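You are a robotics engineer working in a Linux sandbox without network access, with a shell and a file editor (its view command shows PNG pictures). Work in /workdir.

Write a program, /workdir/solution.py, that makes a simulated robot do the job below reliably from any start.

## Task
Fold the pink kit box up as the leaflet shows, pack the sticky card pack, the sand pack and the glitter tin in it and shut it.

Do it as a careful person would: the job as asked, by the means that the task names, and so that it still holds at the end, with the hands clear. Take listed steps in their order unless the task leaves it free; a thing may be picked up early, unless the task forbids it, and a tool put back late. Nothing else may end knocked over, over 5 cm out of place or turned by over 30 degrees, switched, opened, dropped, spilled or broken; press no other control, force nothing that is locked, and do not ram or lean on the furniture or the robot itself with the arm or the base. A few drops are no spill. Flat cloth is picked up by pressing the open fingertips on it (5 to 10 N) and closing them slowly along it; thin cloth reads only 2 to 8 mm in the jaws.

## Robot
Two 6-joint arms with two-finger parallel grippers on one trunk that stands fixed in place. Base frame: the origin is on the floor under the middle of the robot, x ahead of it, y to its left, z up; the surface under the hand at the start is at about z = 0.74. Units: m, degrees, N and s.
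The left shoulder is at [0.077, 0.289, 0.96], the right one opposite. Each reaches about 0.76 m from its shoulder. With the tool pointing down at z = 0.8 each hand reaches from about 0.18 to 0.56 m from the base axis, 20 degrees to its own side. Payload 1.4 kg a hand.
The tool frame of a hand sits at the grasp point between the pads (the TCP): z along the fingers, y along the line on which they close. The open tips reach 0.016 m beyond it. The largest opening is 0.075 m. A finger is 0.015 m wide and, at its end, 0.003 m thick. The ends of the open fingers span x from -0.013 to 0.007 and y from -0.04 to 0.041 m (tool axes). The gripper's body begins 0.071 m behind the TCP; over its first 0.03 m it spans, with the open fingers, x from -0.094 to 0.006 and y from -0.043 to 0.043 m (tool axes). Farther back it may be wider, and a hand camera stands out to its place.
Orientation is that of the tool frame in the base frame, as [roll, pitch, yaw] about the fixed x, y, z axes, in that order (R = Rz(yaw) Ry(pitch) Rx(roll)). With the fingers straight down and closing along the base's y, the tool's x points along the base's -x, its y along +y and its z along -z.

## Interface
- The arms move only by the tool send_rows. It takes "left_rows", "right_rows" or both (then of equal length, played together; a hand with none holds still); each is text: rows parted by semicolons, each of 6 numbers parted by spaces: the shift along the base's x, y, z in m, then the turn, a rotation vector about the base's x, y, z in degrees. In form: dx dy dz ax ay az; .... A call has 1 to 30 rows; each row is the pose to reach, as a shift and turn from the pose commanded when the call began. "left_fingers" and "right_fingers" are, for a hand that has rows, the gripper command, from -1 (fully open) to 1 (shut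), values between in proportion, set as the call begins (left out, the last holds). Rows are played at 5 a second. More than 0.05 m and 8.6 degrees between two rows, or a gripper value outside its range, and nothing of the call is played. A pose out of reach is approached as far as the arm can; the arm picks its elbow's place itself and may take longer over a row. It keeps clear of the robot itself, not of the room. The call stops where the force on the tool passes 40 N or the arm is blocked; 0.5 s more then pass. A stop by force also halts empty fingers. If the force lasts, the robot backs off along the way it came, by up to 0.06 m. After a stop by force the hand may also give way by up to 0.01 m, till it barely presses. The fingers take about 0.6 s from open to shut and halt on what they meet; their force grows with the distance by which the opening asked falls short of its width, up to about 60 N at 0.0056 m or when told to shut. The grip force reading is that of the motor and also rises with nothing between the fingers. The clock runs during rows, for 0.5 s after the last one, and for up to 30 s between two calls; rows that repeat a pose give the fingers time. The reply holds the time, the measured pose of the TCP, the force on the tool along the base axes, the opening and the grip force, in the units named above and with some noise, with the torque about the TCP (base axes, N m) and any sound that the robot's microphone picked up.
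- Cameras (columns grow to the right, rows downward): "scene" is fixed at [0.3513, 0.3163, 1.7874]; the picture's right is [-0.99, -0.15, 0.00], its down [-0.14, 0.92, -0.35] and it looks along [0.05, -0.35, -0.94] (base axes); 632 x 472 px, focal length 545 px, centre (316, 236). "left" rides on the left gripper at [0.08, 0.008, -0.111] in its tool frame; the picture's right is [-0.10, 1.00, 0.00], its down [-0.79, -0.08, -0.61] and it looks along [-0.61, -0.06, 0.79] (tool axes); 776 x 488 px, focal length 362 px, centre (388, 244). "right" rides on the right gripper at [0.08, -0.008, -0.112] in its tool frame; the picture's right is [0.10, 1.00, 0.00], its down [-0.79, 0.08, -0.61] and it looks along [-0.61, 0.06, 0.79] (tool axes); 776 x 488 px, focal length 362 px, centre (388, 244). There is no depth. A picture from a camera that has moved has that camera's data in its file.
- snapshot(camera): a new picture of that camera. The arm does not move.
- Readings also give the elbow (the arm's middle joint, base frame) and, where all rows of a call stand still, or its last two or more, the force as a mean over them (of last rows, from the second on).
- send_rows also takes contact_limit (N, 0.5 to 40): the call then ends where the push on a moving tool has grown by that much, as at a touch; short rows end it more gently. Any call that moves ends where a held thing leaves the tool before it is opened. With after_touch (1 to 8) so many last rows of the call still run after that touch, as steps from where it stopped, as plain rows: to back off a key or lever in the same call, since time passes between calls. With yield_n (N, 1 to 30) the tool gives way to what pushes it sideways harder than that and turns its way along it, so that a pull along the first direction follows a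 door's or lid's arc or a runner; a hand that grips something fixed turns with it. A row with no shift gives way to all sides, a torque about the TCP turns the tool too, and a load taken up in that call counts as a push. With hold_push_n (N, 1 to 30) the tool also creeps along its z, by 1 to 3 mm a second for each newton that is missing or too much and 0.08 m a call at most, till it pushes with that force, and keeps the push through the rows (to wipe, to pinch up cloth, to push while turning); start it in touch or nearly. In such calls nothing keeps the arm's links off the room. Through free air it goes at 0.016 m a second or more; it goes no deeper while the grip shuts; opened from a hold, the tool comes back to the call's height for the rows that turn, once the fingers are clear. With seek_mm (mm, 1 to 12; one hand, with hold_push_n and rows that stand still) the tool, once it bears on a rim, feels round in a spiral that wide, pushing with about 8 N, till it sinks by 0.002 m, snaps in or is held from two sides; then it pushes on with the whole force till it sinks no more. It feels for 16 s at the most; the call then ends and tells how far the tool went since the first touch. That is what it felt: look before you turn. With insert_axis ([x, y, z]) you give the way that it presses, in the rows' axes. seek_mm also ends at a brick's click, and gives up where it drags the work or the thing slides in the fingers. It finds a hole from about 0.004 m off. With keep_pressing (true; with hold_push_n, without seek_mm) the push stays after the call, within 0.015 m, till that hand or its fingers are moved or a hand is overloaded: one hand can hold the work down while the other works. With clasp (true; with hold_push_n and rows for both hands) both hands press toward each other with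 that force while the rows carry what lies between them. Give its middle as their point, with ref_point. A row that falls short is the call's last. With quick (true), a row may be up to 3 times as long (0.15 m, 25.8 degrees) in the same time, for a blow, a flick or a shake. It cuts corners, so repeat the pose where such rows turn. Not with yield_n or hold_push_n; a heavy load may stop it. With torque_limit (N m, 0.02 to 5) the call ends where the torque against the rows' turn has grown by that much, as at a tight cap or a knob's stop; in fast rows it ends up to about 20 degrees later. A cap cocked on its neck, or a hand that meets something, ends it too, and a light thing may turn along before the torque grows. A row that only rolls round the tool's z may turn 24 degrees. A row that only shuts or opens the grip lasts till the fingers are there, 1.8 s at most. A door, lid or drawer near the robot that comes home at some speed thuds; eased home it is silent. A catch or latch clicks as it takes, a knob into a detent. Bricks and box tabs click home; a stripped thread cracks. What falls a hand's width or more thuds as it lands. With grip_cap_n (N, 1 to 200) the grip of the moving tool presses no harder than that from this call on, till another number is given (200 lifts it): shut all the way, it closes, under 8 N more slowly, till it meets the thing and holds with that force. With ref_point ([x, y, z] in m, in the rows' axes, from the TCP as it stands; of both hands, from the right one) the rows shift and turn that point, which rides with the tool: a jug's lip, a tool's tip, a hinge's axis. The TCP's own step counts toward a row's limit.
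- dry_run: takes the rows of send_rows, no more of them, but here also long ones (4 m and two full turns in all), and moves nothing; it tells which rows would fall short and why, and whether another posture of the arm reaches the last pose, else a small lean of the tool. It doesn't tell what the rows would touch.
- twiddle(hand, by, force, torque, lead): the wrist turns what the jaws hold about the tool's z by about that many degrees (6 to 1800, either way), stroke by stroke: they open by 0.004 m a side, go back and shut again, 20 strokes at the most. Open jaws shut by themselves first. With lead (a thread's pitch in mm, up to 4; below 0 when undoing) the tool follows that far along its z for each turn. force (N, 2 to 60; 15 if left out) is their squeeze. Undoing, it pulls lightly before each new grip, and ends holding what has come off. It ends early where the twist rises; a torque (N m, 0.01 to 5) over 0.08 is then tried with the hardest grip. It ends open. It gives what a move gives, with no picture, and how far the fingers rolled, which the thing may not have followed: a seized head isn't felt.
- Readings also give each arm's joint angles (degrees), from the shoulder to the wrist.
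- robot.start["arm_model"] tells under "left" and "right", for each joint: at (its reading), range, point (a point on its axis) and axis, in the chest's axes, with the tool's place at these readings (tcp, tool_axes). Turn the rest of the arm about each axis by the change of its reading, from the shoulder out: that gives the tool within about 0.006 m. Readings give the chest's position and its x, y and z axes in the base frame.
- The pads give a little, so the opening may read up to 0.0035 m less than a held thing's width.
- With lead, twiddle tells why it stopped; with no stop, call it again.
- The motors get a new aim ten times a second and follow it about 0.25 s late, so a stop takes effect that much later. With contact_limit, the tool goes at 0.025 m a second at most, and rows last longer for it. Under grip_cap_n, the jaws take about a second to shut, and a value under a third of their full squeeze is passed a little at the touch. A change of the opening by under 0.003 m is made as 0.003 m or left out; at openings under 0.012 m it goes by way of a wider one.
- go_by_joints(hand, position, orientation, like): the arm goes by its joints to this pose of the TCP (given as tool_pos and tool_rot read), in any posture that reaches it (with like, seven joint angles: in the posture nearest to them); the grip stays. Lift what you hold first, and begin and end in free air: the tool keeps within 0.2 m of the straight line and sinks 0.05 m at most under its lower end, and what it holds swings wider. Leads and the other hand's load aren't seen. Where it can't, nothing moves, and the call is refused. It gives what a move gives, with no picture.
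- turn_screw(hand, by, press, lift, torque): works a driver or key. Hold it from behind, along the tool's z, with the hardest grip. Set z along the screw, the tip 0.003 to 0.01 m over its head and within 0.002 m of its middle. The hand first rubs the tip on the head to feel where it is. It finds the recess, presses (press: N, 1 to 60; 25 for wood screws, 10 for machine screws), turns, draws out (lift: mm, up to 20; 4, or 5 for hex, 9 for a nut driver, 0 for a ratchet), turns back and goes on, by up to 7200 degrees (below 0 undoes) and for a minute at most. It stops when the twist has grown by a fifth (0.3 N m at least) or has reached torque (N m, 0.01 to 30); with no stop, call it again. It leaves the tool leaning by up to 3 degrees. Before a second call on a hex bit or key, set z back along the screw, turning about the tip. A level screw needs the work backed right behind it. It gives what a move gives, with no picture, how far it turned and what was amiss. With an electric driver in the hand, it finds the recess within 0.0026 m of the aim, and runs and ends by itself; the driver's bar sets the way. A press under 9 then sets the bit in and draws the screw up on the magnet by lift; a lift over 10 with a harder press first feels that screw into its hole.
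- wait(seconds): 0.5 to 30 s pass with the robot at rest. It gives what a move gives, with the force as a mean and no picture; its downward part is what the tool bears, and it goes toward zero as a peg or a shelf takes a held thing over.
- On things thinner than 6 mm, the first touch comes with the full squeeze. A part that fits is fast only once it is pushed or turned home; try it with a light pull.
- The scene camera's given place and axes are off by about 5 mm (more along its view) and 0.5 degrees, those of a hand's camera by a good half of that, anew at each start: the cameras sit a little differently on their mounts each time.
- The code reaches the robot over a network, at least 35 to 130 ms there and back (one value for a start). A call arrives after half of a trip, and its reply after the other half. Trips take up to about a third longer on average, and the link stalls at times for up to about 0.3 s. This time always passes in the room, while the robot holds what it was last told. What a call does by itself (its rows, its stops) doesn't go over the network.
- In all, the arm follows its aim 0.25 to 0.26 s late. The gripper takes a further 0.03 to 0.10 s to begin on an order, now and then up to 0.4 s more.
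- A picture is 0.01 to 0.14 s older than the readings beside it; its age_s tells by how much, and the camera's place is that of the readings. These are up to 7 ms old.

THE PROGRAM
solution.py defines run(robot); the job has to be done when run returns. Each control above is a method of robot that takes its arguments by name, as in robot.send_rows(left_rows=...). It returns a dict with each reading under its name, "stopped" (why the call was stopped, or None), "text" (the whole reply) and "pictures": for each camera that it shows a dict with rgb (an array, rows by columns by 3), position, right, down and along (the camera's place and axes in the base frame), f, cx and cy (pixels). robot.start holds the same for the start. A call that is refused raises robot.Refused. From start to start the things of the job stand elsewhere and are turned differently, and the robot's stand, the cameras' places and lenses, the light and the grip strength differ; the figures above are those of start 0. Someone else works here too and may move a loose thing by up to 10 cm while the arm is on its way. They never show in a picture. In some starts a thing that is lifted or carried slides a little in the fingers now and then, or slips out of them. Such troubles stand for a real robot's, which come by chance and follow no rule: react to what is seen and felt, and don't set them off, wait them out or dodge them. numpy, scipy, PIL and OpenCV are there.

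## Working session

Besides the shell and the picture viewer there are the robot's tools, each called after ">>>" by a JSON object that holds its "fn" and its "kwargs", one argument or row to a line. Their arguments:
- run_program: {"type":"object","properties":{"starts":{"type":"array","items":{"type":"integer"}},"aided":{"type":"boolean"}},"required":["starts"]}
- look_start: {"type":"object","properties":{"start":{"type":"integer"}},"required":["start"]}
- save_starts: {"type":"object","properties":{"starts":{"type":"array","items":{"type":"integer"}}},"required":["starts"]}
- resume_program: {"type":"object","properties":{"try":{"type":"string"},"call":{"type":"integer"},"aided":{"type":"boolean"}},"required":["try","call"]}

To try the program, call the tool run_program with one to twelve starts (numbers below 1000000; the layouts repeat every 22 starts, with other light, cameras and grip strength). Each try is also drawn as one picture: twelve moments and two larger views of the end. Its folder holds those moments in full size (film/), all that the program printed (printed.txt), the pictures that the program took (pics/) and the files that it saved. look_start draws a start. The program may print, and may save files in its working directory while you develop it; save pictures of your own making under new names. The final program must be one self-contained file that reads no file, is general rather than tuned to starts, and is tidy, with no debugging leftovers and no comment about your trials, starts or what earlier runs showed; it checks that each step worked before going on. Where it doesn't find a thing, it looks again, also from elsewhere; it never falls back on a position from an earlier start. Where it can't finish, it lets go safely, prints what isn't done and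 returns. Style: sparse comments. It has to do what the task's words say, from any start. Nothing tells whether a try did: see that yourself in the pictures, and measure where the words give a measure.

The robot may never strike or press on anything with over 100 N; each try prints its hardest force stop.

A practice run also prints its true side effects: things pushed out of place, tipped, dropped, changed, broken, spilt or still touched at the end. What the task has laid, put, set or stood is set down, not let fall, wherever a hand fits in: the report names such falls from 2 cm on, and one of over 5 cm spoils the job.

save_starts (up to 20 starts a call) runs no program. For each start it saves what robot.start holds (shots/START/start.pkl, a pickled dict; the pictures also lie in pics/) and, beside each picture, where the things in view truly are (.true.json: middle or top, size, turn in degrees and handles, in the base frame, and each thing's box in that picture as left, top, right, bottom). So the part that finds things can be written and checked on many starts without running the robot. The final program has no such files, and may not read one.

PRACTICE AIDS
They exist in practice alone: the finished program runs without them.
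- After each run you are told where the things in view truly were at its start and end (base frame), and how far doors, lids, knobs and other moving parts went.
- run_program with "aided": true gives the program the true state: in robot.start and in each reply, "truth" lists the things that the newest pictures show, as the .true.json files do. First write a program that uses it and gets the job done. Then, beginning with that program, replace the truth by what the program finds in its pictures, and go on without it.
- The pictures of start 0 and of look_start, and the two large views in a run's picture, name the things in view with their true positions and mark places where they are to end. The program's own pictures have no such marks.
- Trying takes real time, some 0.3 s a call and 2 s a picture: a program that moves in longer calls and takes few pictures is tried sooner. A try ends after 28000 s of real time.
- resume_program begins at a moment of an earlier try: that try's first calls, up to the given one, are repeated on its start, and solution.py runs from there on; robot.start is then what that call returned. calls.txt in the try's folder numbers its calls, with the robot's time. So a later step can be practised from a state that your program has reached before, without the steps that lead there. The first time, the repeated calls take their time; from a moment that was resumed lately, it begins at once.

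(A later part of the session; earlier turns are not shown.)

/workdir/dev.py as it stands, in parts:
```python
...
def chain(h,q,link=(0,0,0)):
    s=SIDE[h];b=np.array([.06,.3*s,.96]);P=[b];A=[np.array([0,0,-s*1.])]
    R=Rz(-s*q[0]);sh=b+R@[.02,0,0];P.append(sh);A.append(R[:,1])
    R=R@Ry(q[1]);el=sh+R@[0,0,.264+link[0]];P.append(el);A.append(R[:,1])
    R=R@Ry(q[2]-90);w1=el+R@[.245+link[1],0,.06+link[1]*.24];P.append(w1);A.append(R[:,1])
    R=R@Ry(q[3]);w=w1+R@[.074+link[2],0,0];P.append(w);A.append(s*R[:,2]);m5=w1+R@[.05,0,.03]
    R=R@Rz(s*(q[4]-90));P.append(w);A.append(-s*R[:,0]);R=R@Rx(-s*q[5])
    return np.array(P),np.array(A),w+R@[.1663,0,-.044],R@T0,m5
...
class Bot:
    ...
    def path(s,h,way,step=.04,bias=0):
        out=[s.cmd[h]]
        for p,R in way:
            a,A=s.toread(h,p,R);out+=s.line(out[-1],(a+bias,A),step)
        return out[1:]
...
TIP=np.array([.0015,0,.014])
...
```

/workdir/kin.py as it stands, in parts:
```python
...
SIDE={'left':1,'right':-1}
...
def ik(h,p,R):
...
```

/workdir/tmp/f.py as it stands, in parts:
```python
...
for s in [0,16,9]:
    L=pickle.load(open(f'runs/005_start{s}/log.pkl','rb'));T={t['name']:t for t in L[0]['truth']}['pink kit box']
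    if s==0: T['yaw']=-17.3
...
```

```bash
cd /workdir; cat > tmp/k.py <<'E'
import sys,glob;sys.path.insert(0,'/workdir')
from dev import *
from scipy.optimize import least_squares
np.set_printoptions(precision=2)
def jac(h,q):
    P,A,p,R,_=chain(h,q);return np.r_[np.cross(A,p-P).T,A.T],np.cross(A,p+R@TIP-P).T
S=[]
for f in ['runs/017_start1/tr2.pkl']:
  for h,c,r,w,st in pickle.load(open(f,'rb')):
    q=ik(h,*r);J,Jt=jac(h,q);S.append((ik(h,*c)-q,J.T@w,Jt,h))
s1=np.array([.08,.2,.15,.45,.55,.62]);s2=np.array([.4,1.5,1.5,1.1,.15,.15])
def res(x,S,pr=False):
    K=np.exp(x);o=[]
    for d,t,J,h in S:
        A=np.r_[-J.T/K[:,None]/s1[:,None],J.T/s2[:,None]];y=np.r_[d/s1,t/s2]
        f=np.linalg.lstsq(A,y,rcond=None)[0];o.append(y-A@f)
    if pr: print(np.std(o,0),np.mean(o,0))
    return np.ravel(o)
for h in SIDE:
    SS=[s for s in S if s[3]==h]
    r=least_squares(res,np.log([3.5,5,5,.5,.3,.2]),args=(SS,));print(np.exp(r.x),np.degrees(np.exp(r.x)));res(r.x,SS,True)
E
python3 tmp/k.py
```

```text
[3.97 7.03 4.36 0.4  0.3  0.16] [227.28 402.94 249.72  23.13  17.19   9.26]
[1.25 1.41 1.62 0.55 1.06 0.92 0.76 0.51 0.88 1.07 0.57 0.96] [ 0.43  0.08  0.19 -0.05  0.23  0.15  0.16 -0.09 -0.01  0.04  0.1   0.2 ]
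[4.86 7.19 4.52 0.37 0.36 0.21] [278.19 412.1  259.    21.23  20.8   11.85]
[1.14 1.32 1.37 0.54 0.97 0.82 0.62 0.5  0.81 0.87 0.54 0.85] [ 0.1   0.3  -0.29  0.04  0.06  0.14  0.03  0.07 -0.08 -0.04 -0.07 -0.02]
```

```bash
cd /workdir; mv dev.py dev_old.py; cat > core.py <<'E'
import numpy as np
from scipy.spatial.transform import Rotation as Rot

TABLE = 0.74
SIDE = {'left': 1, 'right': -1}
OTHER = {'left': 'right', 'right': 'left'}
LIMITS = np.array([[-148, 173], [-88, 118], [2, 175], [-88, 88], [2, 178], [-118, 118.]])
STIFFNESS = np.array([4.4, 7.1, 4.4, .39, .33, .18])
FRICTION = np.array([.08, .24, .14, .45, .55, .62])
FLEX = np.array([.01, .028, .01, .44, .43, .1])
FLANGE = np.array([[0, 0, 1.], [0, 1, 0], [-1, 0, 0]])
DOWN = np.diag([-1., 1, -1])
TIP = np.array([.0015, 0, .014])
ZERO = np.zeros(3)
# Arm errors: joint offsets, base shift, base tilt, link lengths, sag, camera shift, camera turn.
ERROR_MEAN = np.r_[0, .65, -.1, 0, 0, 0, 0, 0, -3.3, 0, -1, -1.7, -1.4, -.5, 0, .28, .05, .44, .43, 0, np.zeros(6)]
ERROR_SD = np.r_[1, .5, .5, 2, 2, 2.5, 10, 6, 3, .15, .2, .8, .8, .6, .01, .1, .1, .15, .15, .05, [2.7] * 3, [.25] * 3]


class Failed(Exception):
    pass


def sin(a):
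    return np.sin(np.radians(a))


def cos(a):
    return np.cos(np.radians(a))


def atan2(y, x):
    return np.degrees(np.arctan2(y, x))


def wrap(a):
    return (a + 180) % 360 - 180


def unit(v):
    return np.asarray(v, float) / np.linalg.norm(v)


def rot_x(a):
    return np.array([[1., 0, 0], [0, cos(a), -sin(a)], [0, sin(a), cos(a)]])


def rot_y(a):
    return np.array([[cos(a), 0, sin(a)], [0, 1., 0], [-sin(a), 0, cos(a)]])


def rot_z(a):
    return np.array([[cos(a), -sin(a), 0], [sin(a), cos(a), 0], [0, 0, 1.]])


def turn(v):
    return Rot.from_rotvec(np.radians(v)).as_matrix()


def turn_of(R):
    return np.degrees(Rot.from_matrix(R).as_rotvec())


def frame(z, x):
    """Tool axes with the fingers along z and the camera side towards x."""
    z = unit(z)
    x = unit(x - np.dot(x, z) * z)
    return np.c_[x, np.cross(z, x), z]


def arm_base(hand):
    return np.array([.06, .3 * SIDE[hand], .96])


def chain(hand, q, link=ZERO):
    """Joint points, joint axes and the tool's pose."""
    s, base = SIDE[hand], arm_base(hand)
    R0 = rot_z(-s * q[0])
    shoulder = base + R0 @ [.02, 0, 0]
    R1 = R0 @ rot_y(q[1])
    elbow = shoulder + R1 @ [0, 0, .264 + link[0]]
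    R2 = R1 @ rot_y(q[2] - 90)
    fore = elbow + R2 @ [.245 + link[1], 0, .06 + .24 * link[1]]
    R3 = R2 @ rot_y(q[3])
    wrist = fore + R3 @ [.074 + link[2], 0, 0]
    R4 = R3 @ rot_z(s * (q[4] - 90))
    R5 = R4 @ rot_x(-s * q[5])
    points = np.array([base, shoulder, elbow, fore, wrist, wrist])
    axes = np.array([[0, 0, -s], R0[:, 1], R0[:, 1], R0[:, 1], s * R3[:, 2], -s * R4[:, 0]])
    return points, axes, wrist + R5 @ [.1663, 0, -.044], R5 @ FLANGE


def inverse(hand, p, R):
    s = SIDE[hand]
    w = p - .1663 * R[:, 2] - .044 * R[:, 0] - arm_base(hand)
    yaw = atan2(w[1], w[0])
    z = rot_z(-yaw) @ R[:, 2]
    pitch, swing = atan2(-z[2], z[0]), np.degrees(np.arcsin(np.clip(z[1], -1, 1)))
    M = (rot_z(yaw) @ rot_y(pitch) @ rot_z(swing)).T @ R @ FLANGE.T
    r, u = np.hypot(w[0], w[1]) - .02 - .074 * cos(pitch), w[2] + .074 * sin(pitch)
    upper, fore = .264, np.hypot(.245, .06)
    c = (r * r + u * u - upper ** 2 - fore ** 2) / (2 * upper * fore)
    if abs(c) > 1:
        return None
    bend = np.degrees(np.arccos(c))
    shoulder = atan2(r, u) - atan2(fore * sin(bend), upper + fore * c)
    elbow = bend + atan2(.06, .245)
    return np.array([-s * yaw, shoulder, elbow, pitch - shoulder - elbow + 90, 90 + s * swing,
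                     -s * atan2(M[2, 1], M[1, 1])])


def margin(hand, p, R):
    q = inverse(hand, p, R)
    return -99 if q is None else min(np.min(q - LIMITS[:, 0]), np.min(LIMITS[:, 1] - q), q[2] - 20)


def levers(hand, q, point):
    """Joint torques for each newton at a point of the tool."""
    points, axes, p, R = chain(hand, q)
    return np.cross(axes, p + R @ point - points)


def gravity(hand, q):
    P, A, p, R = chain(hand, q)
    masses = [(1.47, (P[1] + P[2]) / 2), (.98, (P[2] + P[3]) / 2),
              (.47, P[3] + (P[4] - P[3]) * .676 + SIDE[hand] * A[4] * .03),
              (.4, P[4] + R[:, 2] * .01), (.7, p - R @ [.035, 0, .09])]
    torque = np.zeros(6)
    for j, (mass, centre) in enumerate(masses, 2):
        d = centre - P[:j]
        torque[:j] -= 9.81 * mass * (A[:j, 0] * d[:, 1] - A[:j, 1] * d[:, 0])
    return torque / [1, 10, 5, 1, 1, 1]


def true_pose(hand, q, error):
    p, R = chain(hand, q + error[:6] + error[14:20] * gravity(hand, q), error[11:14] / 1000)[2:]
    tilt = turn([error[9], error[10], 0])
    return arm_base(hand) + tilt @ (p - arm_base(hand)) + error[6:9] / 1000, tilt @ R


def camera_pose(hand, q, error):
    s = SIDE[hand]
    p, R = true_pose(hand, q, error)
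    mount = frame([-.6088, -.0596 * s, .791], np.array([-.0974 * s, .9952, 0]))
    return p + R @ (np.array([.0803, .0078 * s, -.1119]) + error[20:23] / 1000), R @ turn(error[23:26]) @ mount


class Aim:
    """A pose of a point of the tool, and the force and torque that it is to exert there."""

    def __init__(self, p, R, force=ZERO, point=TIP, torque=ZERO):
        self.p, self.R, self.point = np.array(p, float), R, np.array(point, float)
        self.force, self.torque = np.array(force, float), np.array(torque, float)

    def tcp(self):
        return self.p - self.R @ self.point

    def moved(self, shift=ZERO, force=ZERO):
        return Aim(self.p + shift, self.R, force, self.point)

    def towards(self, end, step):
        p = self.tcp() + self.R @ end.point
        v = turn_of(end.R @ self.R.T)
        n = max(np.linalg.norm(end.p - p) / step, np.linalg.norm(end.tcp() - self.tcp()) / .04,
                np.linalg.norm(v) / 6.5, np.linalg.norm(end.force - self.force) / 5)
        n = max(1, int(np.ceil(n - 1e-3)))
        return [Aim(p + (end.p - p) * t, turn(v * t) @ self.R, self.force + (end.force - self.force) * t, end.point,
                    self.torque + (end.torque - self.torque) * t) for t in np.arange(1, n + 1) / n]


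class Arm:
    def __init__(self, bot, hand):
        self.bot, self.hand = bot, hand
        self.error, self.cov = ERROR_MEAN.copy(), np.diag(ERROR_SD ** 2)
        self.resume()

    def resume(self):
        self.command = self.reading()
        self.wanted, self.lead = self.joints(), np.zeros(6)
        self.aim = Aim(*true_pose(self.hand, self.wanted, self.error), point=ZERO)

    def reading(self):
        last = self.bot.last
        return (np.array(last[self.hand + '_tool_pos']),
                Rot.from_euler('xyz', last[self.hand + '_tool_rot'], degrees=True).as_matrix())

    def joints(self):
        coarse = np.delete(self.bot.last[self.hand + '_joint angles'], 2)
        fine = inverse(self.hand, *self.reading())
        return fine if fine is not None and abs(fine - coarse).max() < 1 else coarse

    def gap(self):
        return self.bot.last[self.hand + '_finger_gap'] * 1000

    def force(self):
        """The force that the tool exerts, from how far the joints trail their command."""
        q, commanded = self.joints(), inverse(self.hand, *self.command)
        if commanded is None:
            return ZERO
        A = levers(self.hand, q, self.aim.point) / (STIFFNESS * FRICTION)[:, None]
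        return np.linalg.lstsq(A, (commanded - q - self.lead) / FRICTION, rcond=None)[0]

    def pose(self, point=None):
        q = self.joints()
        q = q - FLEX * (levers(self.hand, q, self.aim.point) @ self.force())
        p, R = true_pose(self.hand, q, self.error)
        return p + R @ (self.aim.point if point is None else point), R

    def solve(self, aim):
        p, R = aim.tcp(), aim.R
        for _ in range(3):
            q = inverse(self.hand, p, R)
            if q is None:
                raise Failed('a pose is out of reach')
            at, axes = true_pose(self.hand, q, self.error)
            p, R = p + aim.tcp() - at, aim.R @ axes.T @ R
        return q

    def loaded(self, q, aim):
        torque = levers(self.hand, q, aim.point) @ aim.force + chain(self.hand, q)[1] @ aim.torque
        return chain(self.hand, q + self.lead + torque * (1 / STIFFNESS + FLEX))[2:]

    def plan(self, aims, step):
        """Commanded poses that lead the joints by their friction and by the load."""
        poses = []
        for end in aims:
            for self.aim in self.aim.towards(end, step):
                q = self.solve(self.aim)
                self.lead = np.clip(self.lead + 2 * (q - self.wanted), -FRICTION, FRICTION)
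                self.wanted = q
                poses.append(self.loaded(q, self.aim))
        return poses

    def move(self, *aims, step=.04, grip=None, **options):
        return self.bot.play({self: self.plan(aims, step)}, {self: grip}, **options)

    def settle(self, rounds=2, within=.0007):
        bias = np.zeros(6)
        for k in range(rounds):
            miss = self.wanted - self.joints()
            if np.linalg.norm(np.radians(miss) @ levers(self.hand, self.wanted, self.aim.point)) < within:
                break
            off = abs(miss) > .3 * FRICTION
            same = off & (self.lead * miss > .9 * FRICTION * abs(miss))
            bias += np.clip(miss, -FRICTION, FRICTION) * same
            self.lead = np.where(off, FRICTION * np.sign(miss), self.lead)
            self.bot.play({self: [self.loaded(self.wanted + bias, self.aim)]})

    def grip(self, gap, **options):
        self.bot.play({self: [self.command] * 3}, {self: gap}, **options)

    def go(self, aim):
        q = self.solve(aim)
        p, R = chain(self.hand, q)[2:]
        before = self.joints()
        self.bot.last = self.bot.robot.go_by_joints(
            hand=self.hand, position=p.tolist(), orientation=Rot.from_matrix(R).as_euler('xyz', degrees=True).tolist())
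        self.command, self.aim, self.wanted = (p, R), aim, q
        self.lead = np.clip(q - before, -FRICTION, FRICTION) * 0


class Bot:
    def __init__(self, robot):
        self.robot, self.last = robot, robot.start
        if 'left_tool_pos' not in self.last:
            self.last = robot.wait(seconds=.5)
        self.arms = {hand: Arm(self, hand) for hand in SIDE}

    def play(self, paths, grips=None, **options):
        """Sends commanded poses as rows; returns whether all were played."""
        paths = {arm: self.divided([arm.command] + path) for arm, path in paths.items()}
        count = max(map(len, paths.values()))
        for k in range(0, count, 30):
            call = dict(options)
            for arm, path in paths.items():
                part = (path + path[-1:] * (count - len(path)))[k:k + 30]
                p0, R0 = arm.command
                call[arm.hand + '_rows'] = '; '.join(
                    '%.5f %.5f %.5f %.3f %.3f %.3f' % (*(p - p0), *turn_of(R @ R0.T)) for p, R in part)
                if (grips or {}).get(arm) is not None:
                    call[arm.hand + '_fingers'] = float(np.clip(1 - grips[arm] / 37.5, -1, 1))
                arm.command = part[-1]
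            self.last = self.robot.send_rows(**call)
            if self.last['stopped'] or 'short by' in self.last['text']:
                print('STOP', self.last['stopped'], [l for l in self.last['text'].split('\n') if 'short' in l])
                for arm in paths:
                    arm.resume()
                return False
        return True

    @staticmethod
    def divided(poses):
        out = []
        for (p0, R0), (p1, R1) in zip(poses, poses[1:]):
            v = turn_of(R1 @ R0.T)
            n = int(max(np.linalg.norm(p1 - p0) / .048, np.linalg.norm(v) / 8.3)) + 1
            out += [(p0 + (p1 - p0) * k / n, turn(v * k / n) @ R0) for k in range(1, n + 1)]
        return out
E
cat > dev.py <<'E'
import pickle,sys,cv2
from core import *
np.set_printoptions(precision=1,suppress=True,linewidth=200)
def quiet(): sys.stdout=open('out.txt','w',buffering=1)
class Box:
    def __init__(s,c,yaw): s.c=np.array([c[0],c[1],TABLE]);s.yaw=yaw;s.R=rot_z(yaw)
    def world(s,v): return s.c+s.R@np.array(v,float)/1000
    def local(s,p): return s.R.T@(p-s.c)*1000
    def aim(s,v,R,force=ZERO,point=TIP,torque=ZERO): return Aim(s.world(v),s.R@R,s.R@np.array(force,float),point,s.R@np.array(torque,float))
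PIV={'back wall':(0,69),'front wall':(0,-69),'left side':(-76.5,0),'right side':(76.5,0)}
def truth(b): return {t['name'].replace('pink kit box ',''):t for t in b.last.get('truth',[])}
def truebox(b):
    T=truth(b);t=T['pink kit box'];c=np.array(t['centre']);yaw=t['yaw'];A=[(0,0)];W=[c[:2]]
    for n,v in PIV.items():
        if n in T: A.append(v);W.append(T[n]['pivot'][:2])
    A=np.array(A)/1000;W=np.array(W);return Box((W-A@rot_z(yaw)[:2,:2].T).mean(0),yaw)
def ang(b): return ' '.join('%s=%g'%(''.join(w[0] for w in n.split()),t['now']) for n,t in sorted(truth(b).items()) if abs(t.get('now',0))>1.3)
def now(b,n): return truth(b).get(n,{}).get('now',np.nan)
def st(b,box,arm=None,m=''):
    t=truth(b).get('pink kit box');s=''
    if t: s='box %s %g %g'%(box.local(np.array(t['centre'])).round(),t['yaw']-box.yaw,t['tilt'])
    if arm: s='err %s F %s gap %.1f '%(box.R.T@(arm.pose()[0]-arm.aim.p)*1000,box.R.T@arm.force(),arm.gap())+s
    snd=[l for l in b.last['text'].split('\n') if 'sound' in l or 'click' in l or 'heard' in l]
    print(m,s,ang(b),*snd)
def save(b,name,**kw):
    pickle.dump(({h:{k:v for k,v in a.__dict__.items() if k!='bot'} for h,a in b.arms.items()},kw),open('/workdir/tmp/%s.pkl'%name,'wb'));print('SAVED',name,b.last['time'])
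def snap(b,c):
    r=b.robot.snapshot(camera=c)
    if r.get('truth'): b.last=dict(b.last,truth=r['truth'])
    return r['pictures'][c]
def load(robot,name,snapit=True):
    quiet();b=Bot(robot);d=pickle.load(open('/workdir/tmp/%s.pkl'%name,'rb'));kw={}
    if isinstance(d,dict):
        for h,a in b.arms.items(): a.error=d['x'][h];a.cov=d['P'][h];a.resume();a.command=d['cmd'][h]
    else:
        for h,a in b.arms.items(): a.__dict__.update(d[0][h])
        kw=d[1]
    if snapit: snap(b,'scene')
    return b,b.arms['left'],b.arms['right'],kw
def home(a): a.go(Aim([.25,.5*SIDE[a.hand],.98],DOWN,point=ZERO))
def pad(sign,gap=75): return TIP+[0,sign*gap/2000,0]
E
cat > o.sh <<'E'
#!/bin/bash
R=$(ls -d /workdir/runs/* | tail -1); echo $R; cat $R/out.txt | cut -c1-${1:-250}; grep -A30 Traceback $R/printed.txt | tail -6
grep SAVED $R/out.txt | while read a n t; do echo -n "$n: "; grep -E " $t s| $t " $R/calls.txt | cut -c1-60 | tail -1; done
E
head -40 runs/017_start1/calls.txt | tail -8 | cut -c1-120
python3 - <<'E'
import sys;sys.path.insert(0,'/workdir')
import core,dev_old,numpy as np
q=np.array([20,30,70,20,50,40.]);x=core.ERROR_MEAN+np.random.randn(26)*core.ERROR_SD
for h in core.SIDE:
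    a=core.camera_pose(h,q,x);b=dev_old.cam_pose(h,q,x);print(abs(a[0]-b[0]).max(),abs(a[1]-b[1]).max(),core.inverse(h,*core.chain(h,q)[2:]))
E
```

```text
33 30.5 s wait
34 30.6 s snapshot
35 32.6 s go_by_joints
36 32.8 s snapshot
37 34.0 s go_by_joints
38 35.8 s send_rows
39 36.9 s send_rows
40 38.1 s send_rows
7.550704217429427e-08 2.1796304647714315e-05 [20. 30. 70. 20. 50. 40.]
7.916561794996113e-08 2.204744228823108e-05 [20. 30. 70. 20. 50. 40.]
```

```bash
cd /workdir; cat > steps.py <<'E'
from dev import *
UP=np.array([0,0,1.])
def hold(b,box,arm,at,away,tilt=30,press=22,gap=75,high=70):
    away=np.array([*away,0.]);R=frame(-away*sin(tilt)-UP*cos(tilt),away);at=np.array([*at,2.4])
    arm.go(box.aim(at+UP*high,R));arm.move(box.aim(at+UP*6,R),grip=gap);arm.settle()
    arm.move(box.aim(at,R),box.aim(at,R,-UP*press),step=.004)
def raise_side(b,box,arm,s,peak=108,dbg=True,N0=10,N1=17):
    out=np.array([s,0,0.]);R=frame(-out*sin(3)-UP*cos(3),np.array([0,-1.,0]));pt=pad(np.sign(R[:,1]@out))
    A=lambda v,f=ZERO:box.aim(v,R,f,pt)
    arm.go(A(out*126+UP*60));arm.move(A(out*126+UP*6),grip=75);arm.settle()
    arm.move(A(out*126,-UP*5),step=.003);z=box.local(arm.pose()[0])[2];st(b,box,arm,'down %.1f'%z)
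    arm.move(A(out*126+UP*z,-UP*2),A(out*121+UP*z,-UP*2-out*3),A(out*121+UP*z,-UP*1-out*N0),step=.003)
    e=box.local(arm.pose()[0]);st(b,box,arm,'edge %s'%e);e[1]=0;e[2]=z
    def at(a):
        M=280*min(1,a/18);n=min(np.interp(a,[0,3,12],[N0,N0,N1]),7/max(sin(a),.01));v=(M-n*45*sin(a))/45/max(cos(a),.5)*(a<70)
        return A(e+out*45*(cos(a)-1)+UP*(45*sin(a)-np.interp(a,[45,80],[0,12])),-out*n+UP*v)
    for seg in [(2,4),(6,8),(11,14),(17,20),(24,28),(34,40),(48,56),(64,72),(81,90),(99,peak)]:
        arm.move(*map(at,seg));st(b,box,arm,seg[-1])
    arm.move(A(e+out*-20+UP*33),step=.01);st(b,box,arm,'rel');arm.move(A(e+out*-20+UP*90))
E
cat > solution.py <<'E'
import sys
sys.path.insert(0,'/workdir')
from steps import *
def run(robot):
    b,L,R,kw=load(robot,'s0');box=truebox(b)
    hold(b,box,R,(35,0),(1,0));st(b,box,R,'hold')
    raise_side(b,box,L,-1)
    for t in (1,5,20): b.last=robot.wait(seconds=t);st(b,box)
    R.move(R.aim.moved(),R.aim.moved(UP*.08));home(R);snap(b,'scene')
    hold(b,box,L,(-30,0),(-1,0));st(b,box,L,'hold')
    raise_side(b,box,R,1,peak=115)
    snap(b,'left');save(b,'s1',box=box)
E
```

```text
(no output)
```

>>> {"fn": "resume_program", "kwargs": {
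  "try": "007_start1",
  "call": 35,
  "aided": true
}}

```text
start 1: the program ran to its end; ended at 116 s after 54 calls; force stops 0; side effects: kit box is still touched; picture: runs/018_start1/film.png
truly, at the start (base frame, m): pink kit box middle [0.416, -0.038, 0.741], turned -92.0 degrees; sticky card pack middle [0.37, -0.352, 0.748], turned 7.0 degrees; pink kit box inside top [0.417, -0.038, 0.743], turned -92.0 degrees; sand pack middle [0.609, 0.262, 0.749], turned 132.0 degrees; glitter tin middle [0.383, 0.231, 0.749], turned -76.0 degrees; pink kit box right front ear middle [0.319, -0.134, 0.741], turned to -0.0 degrees (shut 90.0, open 0.0); pink kit box right side middle [0.413, -0.137, 0.741], turned to -0.0 degrees (shut 90.0, open 0.0); pink kit box front wall middle [0.324, -0.035, 0.741], turned to -0.0 degrees (shut 90.0, open 0.0); pink kit box right back ear middle [0.504, -0.139, 0.741], turned to 0.0 degrees (shut 90.0, open 0.0); pink kit box wall top middle [0.298, -0.035, 0.741], turned to -0.0 degrees (shut 90.0, open 0.0); pink kit box left front ear middle [0.324, 0.064, 0.741], turned to -0.0 degrees (shut 90.0, open 0.0); pink kit box inner wall middle [0.273, -0.034, 0.741], turned to 0.0 degrees (shut 90.0, open 0.0); pink kit box left side middle [0.419, 0.061, 0.741], turned to -0.0 degrees (shut 90.0, open 0.0); pink kit box back wall middle [0.507, -0.04, 0.741], turned to -0.0 degrees (shut 90.0, open 0.0); pink kit box right lid wing middle [0.594, -0.132, 0.741], turned to 0.0 degrees (shut 90.0, open 0.0); pink kit box left back ear middle [0.51, 0.058, 0.741], turned to 0.0 degrees (shut 90.0, open 0.0)
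truly, at the end (base frame, m): pink kit box middle [0.422, -0.035, 0.741], turned -91.0 degrees; sticky card pack middle [0.37, -0.352, 0.748], turned 7.0 degrees; pink kit box inside top [0.424, -0.035, 0.743], turned -91.0 degrees; sand pack middle [0.609, 0.262, 0.749], turned 132.0 degrees; pink kit box left side middle [0.425, 0.064, 0.742], turned to 0.1 degrees (shut 90.0, open 0.0); pink kit box front wall middle [0.33, -0.032, 0.742], turned to 0.1 degrees (shut 90.0, open 0.0); pink kit box right side middle [0.419, -0.133, 0.747], turned to 13.4 degrees (shut 90.0, open 0.0); pink kit box back wall middle [0.514, -0.037, 0.742], turned to 0.1 degrees (shut 90.0, open 0.0); pink kit box left front ear middle [0.33, 0.067, 0.742], turned to -0.0 degrees (shut 90.0, open 0.0); pink kit box left back ear middle [0.516, 0.062, 0.742], turned to 0.2 degrees (shut 90.0, open 0.0); pink kit box wall top middle [0.304, -0.032, 0.742], turned to -0.0 degrees (shut 90.0, open 0.0); pink kit box right front ear middle [0.325, -0.131, 0.747], turned to 0.0 degrees (shut 90.0, open 0.0); pink kit box right back ear middle [0.511, -0.135, 0.747], turned to 0.0 degrees (shut 90.0, open 0.0); pink kit box inner wall middle [0.279, -0.031, 0.742], turned to -0.0 degrees (shut 90.0, open 0.0); pink kit box lid middle [0.6, -0.039, 0.742], turned to -0.1 degrees (shut 90.0, open 0.0); pink kit box left lid wing middle [0.605, 0.049, 0.742], turned to 0.0 degrees (shut 90.0, open 0.0)
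truly, parts that move: pink kit box right front ear turns from 90 (shut) to 0 (open) degrees: -0 at the start, -0 to -0 on the way, 0 at the end; pink kit box right side turns from 90 (shut) to 0 (open) degrees: -0 at the start, -0 to 25.7 on the way, 13.4 at the end; pink kit box front wall turns from 90 (shut) to 0 (open) degrees: -0 at the start, -0 to 0.1 on the way, 0.1 at the end; pink kit box right back ear turns from 90 (shut) to 0 (open) degrees: 0 at the start, 0 to 0 on the way, 0 at the end; pink kit box wall top turns from 90 (shut) to 0 (open) degrees: -0 at the start, -0 to -0 on the way, -0 at the end; pink kit box left front ear turns from 90 (shut) to 0 (open) degrees: -0 at the start, -0 to -0 on the way, -0 at the end; pink kit box inner wall turns from 90 (shut) to 0 (open) degrees: 0 at the start, 0 to 0 on the way, -0 at the end; pink kit box left side turns from 90 (shut) to 0 (open) degrees: -0 at the start, -0 to 13.2 on the way, 0.1 at the end
```

```bash
cd /workdir; ./o.sh
```

```text
/workdir/runs/018_start1
hold err [ 0.4 -4.1 -2. ] F [ -0.2  -0.4 -20.3] gap 75.0 box [0. 0. 1.] 0 0 
down -0.9 err [ 1.2 -1.3 -0.9] F [-0.8  0.4 -5.3] gap 75.0 box [0. 0. 1.] 0 0 
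edge [-119.    -3.2    2.1] err [ 2.  -3.2  3. ] F [  7.7  -0.2 -10.8] gap 75.0 box [0. 0. 1.] 0 0 
4 err [ 0.6 -3.4  1.5] F [ 8.9  0.7 -4.6] gap 75.0 box [0. 0. 1.] 0 0 ls=3
8 err [ 0.3 -3.9  1.3] F [12.3  1.3 -1.3] gap 75.0 box [0. 0. 1.] 0 0 ls=6.7
14 err [ 5.7 -4.2  3.2] F [13.   0.8 -7.4] gap 75.0 box [6. 0. 1.] 1 0 ls=13.2
20 err [29.4 -5.2  0.3] F [6.7 2.4 1.7] gap 74.5 box [6. 0. 1.] 1 0 
28 err [26.2 -6.4 -3. ] F [6.1 3.1 5.8] gap 74.3 box [6. 0. 1.] 1 0 
40 err [17.6 -6.4 -3.2] F [5.2 2.6 4.2] gap 74.5 box [6. 0. 1.] 1 0 
56 err [ 3.6 -6.6 -0.9] F [ 7.   1.5 -2.5] gap 74.3 box [6. 0. 1.] 1 0 
72 err [-10.2  -7.4   3. ] F [10.9  1.8  0.1] gap 73.8 box [6. 0. 1.] 0 0 
90 err [-25.7  -9.7   8.9] F [15.8  1.9 -2.2] gap 73.1 box [6. 0. 1.] 0 0 
108 err [-40.2 -11.6  16.2] F [20.5  1.8 -5.7] gap 72.7 box [8. 1. 1.] 0 0 
rel err [-2.5  0.1 -0.8] F [0.9 0.6 3.7] gap 75.0 box [8. 1. 1.] 0 0 
 box [8. 1. 1.] 0 0 
 box [8. 1. 1.] 0 0 
 box [7. 1. 1.] 0 0 
hold err [-1.6 -3.2 -2.5] F [ -1.1  -0.  -16.8] gap 74.7 box [7. 1. 1.] 0 0 
down -2.5 err [ 0.5 -2.2 -2.5] F [-0.2  0.6  2.2] gap 75.0 box [7. 1. 1.] 0 0 
edge [121.6  -3.6  -0.6] err [ 0.6 -3.6  1.9] F [-8.7  1.2 -6.1] gap 75.0 box [7. 1. 1.] 0 0 
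4 err [-0.3 -3.1  2.4] F [-9.1  1.  -7.5] gap 75.0 box [7. 1. 1.] 0 0 rs=4
8 err [ 0.1 -3.8  2.1] F [-12.    1.5  -3.4] gap 75.0 box [7. 1. 1.] 0 0 rs=7.8
14 err [ 0.4 -4.   0.5] F [-15.3   1.6   0.7] gap 75.0 box [7. 2. 1.] 0 0 rs=12
20 err [ 0.4 -4.2  0.3] F [-15.1   1.6  -1.1] gap 75.0 box [7. 2. 1.] 0 0 rs=17.3
28 err [ 0.9 -4.2  0.7] F [-13.5   1.4  -4.3] gap 75.0 box [6. 2. 1.] 0 0 rs=25.7
40 err [-6.4 -3.3  1.4] F [-7.7  1.4 -4.9] gap 75.0 box [6. 2. 1.] 0 0 rs=14.7
56 err [ 1.6 -6.4 -0.1] F [-8.7  1.7  0.6] gap 74.1 box [6. 2. 1.] 0 0 rs=13.4
72 err [14.8 -9.   3.6] F [-13.    1.7   1.4] gap 73.6 box [6. 2. 1.] 0 0 rs=13.4
90 err [ 31.2 -10.6  10.7] F [-18.2   0.8  -8.3] gap 72.9 box [6. 2. 1.] 0 0 rs=13.4
115 err [ 44.3 -10.2  18. ] F [-22.9  -0.3 -15.7] gap 72.0 box [-3.  6.  1.] 1 0 rs=13.4
rel err [2.6 0.7 0.6] F [-0.9 -0.4 -1.6] gap 75.0 box [-3.  6.  1.] 1 0 rs=13.4
SAVED s1 116.2
s1: 88 116.2 s send_rows
```

```bash
cd /workdir; cat > steps.py <<'E'
from dev import *
UP=np.array([0,0,1.])
def land(b,box,arm,at,R,pt=TIP,gap=None,high=60,go=True):
    at=np.array(at,float);A=lambda v,f=ZERO:box.aim(v,R,f,pt)
    (arm.go if go else arm.move)(A(at+UP*high));arm.move(A(at+UP*5),grip=gap);arm.settle()
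    arm.move(A(at-UP*3.5),step=.003)
    for i in range(3):
        p=box.local(arm.pose()[0])
        if p[2]-box.local(arm.aim.p)[2]>1.6: break
        arm.move(arm.aim.moved(-UP*.002))
    return np.array([at[0],at[1],p[2]+.3])
def hold(b,box,arm,at,away,tilt=30,press=22,gap=75,high=70):
    away=np.array([*away,0.]);R=frame(-away*sin(tilt)-UP*cos(tilt),away)
    p=land(b,box,arm,[*at,2.4],R,gap=gap,high=high);arm.move(box.aim(p,R,-UP*press));return arm.aim
def against(b,arm,holder,aims,step=.04,share=.6,grip=None):
    rows=[];hrows=[];base=holder.aim
    for end in aims:
        for a in arm.aim.towards(end,step):
            rows+=arm.plan([a],1)[-1:];f=-a.force*share;f[2]=base.force[2]
            hrows+=holder.plan([base.moved(force=f)],1)[-1:]
    return b.play({arm:rows,holder:hrows},{arm:grip})
def raise_side(b,box,arm,holder,s,peak=108):
    out=np.array([s,0,0.]);T=lambda t:frame(-out*sin(t)-UP*cos(t),np.array([0,-1.,0]));R=T(9);sg=np.sign(R[:,1]@out);pt=pad(sg)
    A=lambda v,f=ZERO:box.aim(v,R,f,pt)
    z=land(b,box,arm,out*126,R,pt,75)[2];st(b,box,arm,'down %.1f'%z)
    against(b,arm,holder,[A(out*126+UP*z,-UP*2),A(out*121+UP*z,-UP*2-out*3),A(out*121+UP*z,-UP*1-out*8)],step=.003)
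    e=box.local(arm.pose()[0]);st(b,box,arm,'edge %s'%e);e[1]=0;e[2]=z
    def at(a):
        along=out*cos(a)+UP*sin(a);normal=UP*cos(a)-out*sin(a)
        return A(e+(along-out)*45,-along*np.interp(a,[0,14],[8,18])+normal*6.2*min(1,a/18))
    for seg in [(2,4),(6,8),(11,14),(17,20),(24,28),(32,36),(40,44)]:
        against(b,arm,holder,map(at,seg));st(b,box,arm,seg[-1])
    against(b,arm,holder,[arm.aim.moved(),A(e+out*8+UP*20)]);st(b,box,arm,'rel')
    def P(a,t,r,gap=75,f=1):
        along=out*cos(a)+UP*sin(a);normal=UP*cos(a)-out*sin(a)
        return box.aim(out*76.5+UP*1.2+along*r-normal*1.2*(gap>0),T(t),normal*f*280/max(r,40)*(gap>0),pad(sg,gap),np.cross(along,normal)*.28*f*(gap==0))
    arm.move(box.aim(out*122+UP*4,T(40),point=pt),box.aim(out*106+UP*4,T(40),point=pt),step=.01);st(b,box,arm,'under')
    against(b,arm,holder,[P(30,40,30),P(50,35,25),P(70,20,20)],step=.008);st(b,box,arm,'70')
    for g in (45,20): arm.aim=Aim(arm.aim.p,arm.aim.R,arm.aim.force,pad(sg,g));arm.move(P(70,20,20,g),grip=g);st(b,box,arm,g)
    arm.move(P(70,20,20,0),grip=0);st(b,box,arm,'shut')
    for a in (90,100,peak):
        against(b,arm,holder,[P(a,90-a,20,0)]);p,Rr=arm.pose();st(b,box,arm,'%d hand %.1f'%(a,atan2(-Rr[2,2],-(box.R.T@Rr[:,2])@out)))
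    against(b,arm,holder,[P(peak-18,108-peak,20,0,0)]);st(b,box,arm,'back');arm.grip(25);st(b,box,arm,'open');arm.move(arm.aim.moved(UP*.07))
E
cat > solution.py <<'E'
import sys
sys.path.insert(0,'/workdir')
from steps import *
def run(robot):
    b,L,R,kw=load(robot,'s0');box=truebox(b)
    hold(b,box,R,(35,0),(1,0));st(b,box,R,'hold')
    raise_side(b,box,L,R,-1)
    for t in (1,5,20): b.last=robot.wait(seconds=t);st(b,box)
    R.move(R.aim.moved(),R.aim.moved(UP*.08));home(R);snap(b,'scene');box=truebox(b)
    hold(b,box,L,(-30,0),(-1,0));st(b,box,L,'hold')
    raise_side(b,box,R,L,1,peak=104)
    snap(b,'left');save(b,'s1',box=box)
E
```

```text
(no output)
```

>>> {"fn": "resume_program", "kwargs": {
  "try": "007_start1",
  "call": 35,
  "aided": true
}}

```text
start 1: the program crashed; ended at 65 s after 28 calls; force stops 0; side effects: kit box is still touched; kit box left side is still touched; picture: runs/019_start1/film.png
truly, at the start (base frame, m): pink kit box middle [0.416, -0.038, 0.741], turned -92.0 degrees; sticky card pack middle [0.37, -0.352, 0.748], turned 7.0 degrees; pink kit box inside top [0.417, -0.038, 0.743], turned -92.0 degrees; sand pack middle [0.609, 0.262, 0.749], turned 132.0 degrees; glitter tin middle [0.383, 0.231, 0.749], turned -76.0 degrees; pink kit box right front ear middle [0.319, -0.134, 0.741], turned to -0.0 degrees (shut 90.0, open 0.0); pink kit box right side middle [0.413, -0.137, 0.741], turned to -0.0 degrees (shut 90.0, open 0.0); pink kit box front wall middle [0.324, -0.035, 0.741], turned to -0.0 degrees (shut 90.0, open 0.0); pink kit box right back ear middle [0.504, -0.139, 0.741], turned to 0.0 degrees (shut 90.0, open 0.0); pink kit box wall top middle [0.298, -0.035, 0.741], turned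 to -0.0 degrees (shut 90.0, open 0.0); pink kit box left front ear middle [0.324, 0.064, 0.741], turned to -0.0 degrees (shut 90.0, open 0.0); pink kit box inner wall middle [0.273, -0.034, 0.741], turned to 0.0 degrees (shut 90.0, open 0.0); pink kit box left side middle [0.419, 0.061, 0.741], turned to -0.0 degrees (shut 90.0, open 0.0); pink kit box back wall middle [0.507, -0.04, 0.741], turned to -0.0 degrees (shut 90.0, open 0.0); pink kit box right lid wing middle [0.594, -0.132, 0.741], turned to 0.0 degrees (shut 90.0, open 0.0); pink kit box left back ear middle [0.51, 0.058, 0.741], turned to 0.0 degrees (shut 90.0, open 0.0)
truly, at the end (base frame, m): pink kit box middle [0.415, -0.041, 0.741], turned -92.0 degrees; sticky card pack middle [0.37, -0.352, 0.748], turned 7.0 degrees; pink kit box inside top [0.416, -0.041, 0.743], turned -92.0 degrees; sand pack middle [0.609, 0.262, 0.749], turned 132.0 degrees; glitter tin middle [0.383, 0.231, 0.749], turned -76.0 degrees; pink kit box left side middle [0.417, 0.032, 0.764], turned to 98.9 degrees (shut 90.0, open 0.0); pink kit box right side middle [0.411, -0.14, 0.742], turned to 0.0 degrees (shut 90.0, open 0.0); pink kit box left back ear middle [0.508, 0.028, 0.764], turned to 0.0 degrees (shut 90.0, open 0.0); pink kit box left front ear middle [0.323, 0.035, 0.764], turned to 0.0 degrees (shut 90.0, open 0.0); pink kit box front wall middle [0.323, -0.038, 0.742], turned to 0.0 degrees (shut 90.0, open 0.0); pink kit box back wall middle [0.506, -0.045, 0.742], turned to 0.0 degrees (shut 90.0, open 0.0); pink kit box right back ear middle [0.502, -0.143, 0.742], turned to 0.0 degrees (shut 90.0, open 0.0); pink kit box right front ear middle [0.317, -0.137, 0.742], turned to 0.0 degrees (shut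 90.0, open 0.0); pink kit box wall top middle [0.297, -0.037, 0.742], turned to -0.0 degrees (shut 90.0, open 0.0); pink kit box inner wall middle [0.272, -0.036, 0.742], turned to -0.0 degrees (shut 90.0, open 0.0); pink kit box left lid wing middle [0.599, 0.041, 0.742], turned to 0.0 degrees (shut 90.0, open 0.0)
truly, parts that move: pink kit box right front ear turns from 90 (shut) to 0 (open) degrees: -0 at the start, -0 to -0 on the way, 0 at the end; pink kit box right side turns from 90 (shut) to 0 (open) degrees: -0 at the start, -0 to -0 on the way, 0 at the end; pink kit box front wall turns from 90 (shut) to 0 (open) degrees: -0 at the start, -0 to -0 on the way, 0 at the end; pink kit box right back ear turns from 90 (shut) to 0 (open) degrees: 0 at the start, 0 to 0 on the way, 0 at the end; pink kit box wall top turns from 90 (shut) to 0 (open) degrees: -0 at the start, -0 to -0 on the way, -0 at the end; pink kit box left front ear turns from 90 (shut) to 0 (open) degrees: -0 at the start, -0 to -0 on the way, 0 at the end; pink kit box inner wall turns from 90 (shut) to 0 (open) degrees: 0 at the start, 0 to 0 on the way, -0 at the end; pink kit box left side turns from 90 (shut) to 0 (open) degrees: -0 at the start, -0 to 98.9 on the way, 98.9 at the end
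Traceback (most recent call last):
  File "solution.py", line 7, in run
    raise_side(b,box,L,R,-1)
    ~~~~~~~~~~^^^^^^^^^^^^^^
  File "/workdir/steps.py", line 42, in raise_side
    against(b,arm,holder,[P(a,90-a,20,0)]);p,Rr=arm.pose();st(b,box,arm,'%d hand %.1f'%(a,atan2(-Rr[2,2],-(box.R.T@Rr[:,2])@out)))
    ~~~~~~~^^^^^^^^^^^^^^^^^^^^^^^^^^^^^^^
  File "/workdir/steps.py", line 19, in against
    rows+=arm.plan([a],1)[-1:];f=-a.force*share;f[2]=base.force[2]
          ~~~~~~~~^^^^^^^
  File "/workdir/core.py", line 228, in plan
    q = self.solve(self.aim)
  File "/workdir/core.py", line 214, in solve
    raise Failed('a pose is out of reach')
core.Failed: a pose is out of reach
```

```bash
cd /workdir; ./o.sh
```

```text
/workdir/runs/019_start1
hold err [-0.2 -4.1 -1.2] F [  1.1  -0.4 -17.5] gap 74.7 box [0. 0. 1.] 0 0 
down -1.1 err [ 0.4 -1.8  2.1] F [-0.4  1.5  4. ] gap 75.0 box [0. 0. 1.] 0 0 
edge [-119.    -1.5    0.4] err [ 2.  -1.5  1.5] F [ 6.4  0.  -6.9] gap 75.0 box [0. 0. 1.] 0 0 
4 err [ 0.6 -1.9  0.6] F [ 9.3  0.6 -2.5] gap 75.0 box [ 0. -1.  1.] 0 0 ls=1.5
8 err [ 1.6 -3.   1.2] F [11.7  1.5  0.2] gap 75.0 box [ 1. -1.  1.] 0 0 ls=6.3
14 err [ 1.6 -3.4  1.3] F [16.2  1.3 -2.3] gap 75.2 box [ 2. -1.  1.] 0 0 ls=11.9
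20 err [ 1.2 -3.1  1.2] F [16.8  0.6 -6.5] gap 75.2 box [ 2. -1.  1.] 0 0 ls=17
28 err [ 0.4 -3.3 -0.6] F [16.9  1.5 -2.3] gap 75.2 box [ 2. -1.  1.] 0 0 ls=22.8
36 err [-0.6 -3.7 -1.2] F [16.7  2.6  1.3] gap 75.0 box [ 2. -1.  1.] 0 0 ls=30.7
44 err [-0.5 -3.9 -0.1] F [15.9  1.9 -6.1] gap 75.0 box [ 2. -1.  1.] 0 0 ls=39.8
rel err [-0.6 -4.4 -1.1] F [0.3 1.3 2.4] gap 75.0 box [ 2. -1.  1.] 0 0 ls=16.6
under err [-3.1 -0.8 -2.1] F [1.2 0.2 0.4] gap 75.0 box [ 2. -1.  1.] 0 0 ls=16.9
70 err [ 4.4 -2.6  4.2] F [5.2 1.1 2.9] gap 75.0 box [ 2. -1.  1.] 0 0 ls=76.1
45 err [ 5.1 -2.7  3.5] F [4.4 1.1 0.7] gap 45.3 box [ 2. -1.  1.] 0 0 ls=76.4
20 err [ 6.  -2.4  2.9] F [3.9 1.1 3.4] gap 20.5 box [ 2. -1.  1.] 0 0 ls=78.1
shut err [ 1.6 -0.9  2.1] F [-0.9  0.2 -0.1] gap 2.1 box [ 3. -1.  1.] 0 0 ls=69.3
90 hand 88.9 err [ 2.7 -1.   1.8] F [-1.1  0.8  4.4] gap 2.1 box [ 3. -1.  1.] 0 0 ls=88.7
100 hand 99.0 err [ 3.9 -0.8  3. ] F [-2.  -0.4 -3.7] gap 2.1 box [ 3. -1.  1.] 0 0 ls=98.8
          ~~~~~~~~^^^^^^^
  File "/workdir/core.py", line 228, in plan
    q = self.solve(self.aim)
  File "/workdir/core.py", line 214, in solve
    raise Failed('a pose is out of reach')
core.Failed: a pose is out of reach
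```

```bash
cd /workdir; cat >> steps.py <<'E'
def drag(b,box,arm,goal,at=(0,0),x=(0,-1,0),press=9,tilt=0):
    x=np.array(x,float);R=frame(-x*sin(tilt)-UP*cos(tilt),x);p=land(b,box,arm,[*at,2.4],R,gap=75)
    a0=box.aim(p,R,-UP*press);a1=goal.aim(p,R,-UP*press);d=a1.p-a0.p;t=wrap(goal.yaw-box.yaw)
    n=np.hypot(np.linalg.norm(d),np.radians(t)*.04);f=d/n*.6*press;tq=UP*np.radians(t)*.04/n*.6*press*.04
    arm.move(a0,Aim(a0.p,a0.R,a0.force+f,torque=tq),Aim(a1.p,a1.R,a1.force+f,torque=tq),step=.012);st(b,goal,arm,'dragged')
    arm.move(a1.moved(),a1.moved(UP*.07));st(b,goal,arm,'up')
E
python3 - <<'E'
s=open('/workdir/steps.py').read()
s=s.replace("""    for a in (90,100,peak):
""","""    for a in (90,peak):
""").replace("[(2,4),(6,8),(11,14),(17,20),(24,28),(32,36),(40,44)]","[(2,4,6,8,11,14,17,20,24,28,32,36,40,44)]")
s=s.replace("""st(b,box,arm,'open');arm.move""","""st(b,box,arm,'open')
    for pk in more:
        arm.move(P(88,2,20,0,0),grip=0);against(b,arm,holder,[P(pk,90-pk,20,0)]);st(b,box,arm,pk);against(b,arm,holder,[P(88,2,20,0,0)]);arm.grip(35);st(b,box,arm,'open')
    arm.move""").replace("s,peak=108):","s,peak=108,more=()):")
open('/workdir/steps.py','w').write(s)
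E
cat > solution.py <<'E'
import sys
sys.path.insert(0,'/workdir')
from steps import *
def run(robot):
    b,L,R,kw=load(robot,'s0');box=truebox(b)
    drag(b,box,R,Box((.37,0),-90));box=truebox(b)
    hold(b,box,R,(35,0),(1,0));st(b,box,R,'hold')
    raise_side(b,box,L,R,-1,peak=100,more=(106,112))
    for t in (1,5,20): b.last=robot.wait(seconds=t);st(b,box)
    R.move(R.aim.moved(),R.aim.moved(UP*.08));home(R);snap(b,'scene');box=truebox(b)
    hold(b,box,L,(-30,0),(-1,0));st(b,box,L,'hold')
    raise_side(b,box,R,L,1,peak=110)
    snap(b,'left');save(b,'s1',box=box)
E
```

```text
(no output)
```

>>> {"fn": "resume_program", "kwargs": {
  "try": "007_start1",
  "call": 35,
  "aided": true
}}

```text
start 1: the program ran to its end; ended at 153 s after 72 calls; force stops 0; side effects: kit box is still touched; picture: runs/020_start1/film.png
truly, at the start (base frame, m): pink kit box middle [0.416, -0.038, 0.741], turned -92.0 degrees; sticky card pack middle [0.37, -0.352, 0.748], turned 7.0 degrees; pink kit box inside top [0.417, -0.038, 0.743], turned -92.0 degrees; sand pack middle [0.609, 0.262, 0.749], turned 132.0 degrees; glitter tin middle [0.383, 0.231, 0.749], turned -76.0 degrees; pink kit box right front ear middle [0.319, -0.134, 0.741], turned to -0.0 degrees (shut 90.0, open 0.0); pink kit box right side middle [0.413, -0.137, 0.741], turned to -0.0 degrees (shut 90.0, open 0.0); pink kit box front wall middle [0.324, -0.035, 0.741], turned to -0.0 degrees (shut 90.0, open 0.0); pink kit box right back ear middle [0.504, -0.139, 0.741], turned to 0.0 degrees (shut 90.0, open 0.0); pink kit box wall top middle [0.298, -0.035, 0.741], turned to -0.0 degrees (shut 90.0, open 0.0); pink kit box left front ear middle [0.324, 0.064, 0.741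], turned to -0.0 degrees (shut 90.0, open 0.0); pink kit box inner wall middle [0.273, -0.034, 0.741], turned to 0.0 degrees (shut 90.0, open 0.0); pink kit box left side middle [0.419, 0.061, 0.741], turned to -0.0 degrees (shut 90.0, open 0.0); pink kit box back wall middle [0.507, -0.04, 0.741], turned to -0.0 degrees (shut 90.0, open 0.0); pink kit box right lid wing middle [0.594, -0.132, 0.741], turned to 0.0 degrees (shut 90.0, open 0.0); pink kit box left back ear middle [0.51, 0.058, 0.741], turned to 0.0 degrees (shut 90.0, open 0.0)
truly, at the end (base frame, m): pink kit box middle [0.379, -0.009, 0.741], turned -91.0 degrees; sticky card pack middle [0.37, -0.352, 0.748], turned 7.0 degrees; pink kit box inside top [0.381, -0.009, 0.743], turned -91.0 degrees; sand pack middle [0.609, 0.262, 0.749], turned 132.0 degrees; glitter tin middle [0.383, 0.231, 0.749], turned -76.0 degrees; pink kit box left side middle [0.381, 0.09, 0.742], turned to 0.1 degrees (shut 90.0, open 0.0); pink kit box back wall middle [0.471, -0.01, 0.742], turned to 0.0 degrees (shut 90.0, open 0.0); pink kit box front wall middle [0.287, -0.008, 0.742], turned to 0.0 degrees (shut 90.0, open 0.0); pink kit box right side middle [0.378, -0.108, 0.742], turned to 0.1 degrees (shut 90.0, open 0.0); pink kit box left back ear middle [0.472, 0.089, 0.742], turned to 0.0 degrees (shut 90.0, open 0.0); pink kit box left front ear middle [0.286, 0.091, 0.742], turned to 0.0 degrees (shut 90.0, open 0.0); pink kit box wall top middle [0.262, -0.008, 0.742], turned to -0.0 degrees (shut 90.0, open 0.0); pink kit box right front ear middle [0.284, -0.107, 0.742], turned to 0.0 degrees (shut 90.0, open 0.0); pink kit box right back ear middle [0.469, -0.109, 0.742], turned to 0.1 degrees (shut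 90.0, open 0.0); pink kit box inner wall middle [0.236, -0.007, 0.742], turned to -0.0 degrees (shut 90.0, open 0.0); pink kit box lid middle [0.557, -0.011, 0.742], turned to -0.0 degrees (shut 90.0, open 0.0)
truly, parts that move: pink kit box right front ear turns from 90 (shut) to 0 (open) degrees: -0 at the start, -0 to -0 on the way, 0 at the end; pink kit box right side turns from 90 (shut) to 0 (open) degrees: -0 at the start, -0 to 0.1 on the way, 0.1 at the end; pink kit box front wall turns from 90 (shut) to 0 (open) degrees: -0 at the start, -0 to -0 on the way, 0 at the end; pink kit box right back ear turns from 90 (shut) to 0 (open) degrees: 0 at the start, 0 to 0.1 on the way, 0.1 at the end; pink kit box wall top turns from 90 (shut) to 0 (open) degrees: -0 at the start, -0 to -0 on the way, -0 at the end; pink kit box left front ear turns from 90 (shut) to 0 (open) degrees: -0 at the start, -0 to -0 on the way, 0 at the end; pink kit box inner wall turns from 90 (shut) to 0 (open) degrees: 0 at the start, 0 to 0 on the way, -0 at the end; pink kit box left side turns from 90 (shut) to 0 (open) degrees: -0 at the start, -0 to 0.1 on the way, 0.1 at the end
```

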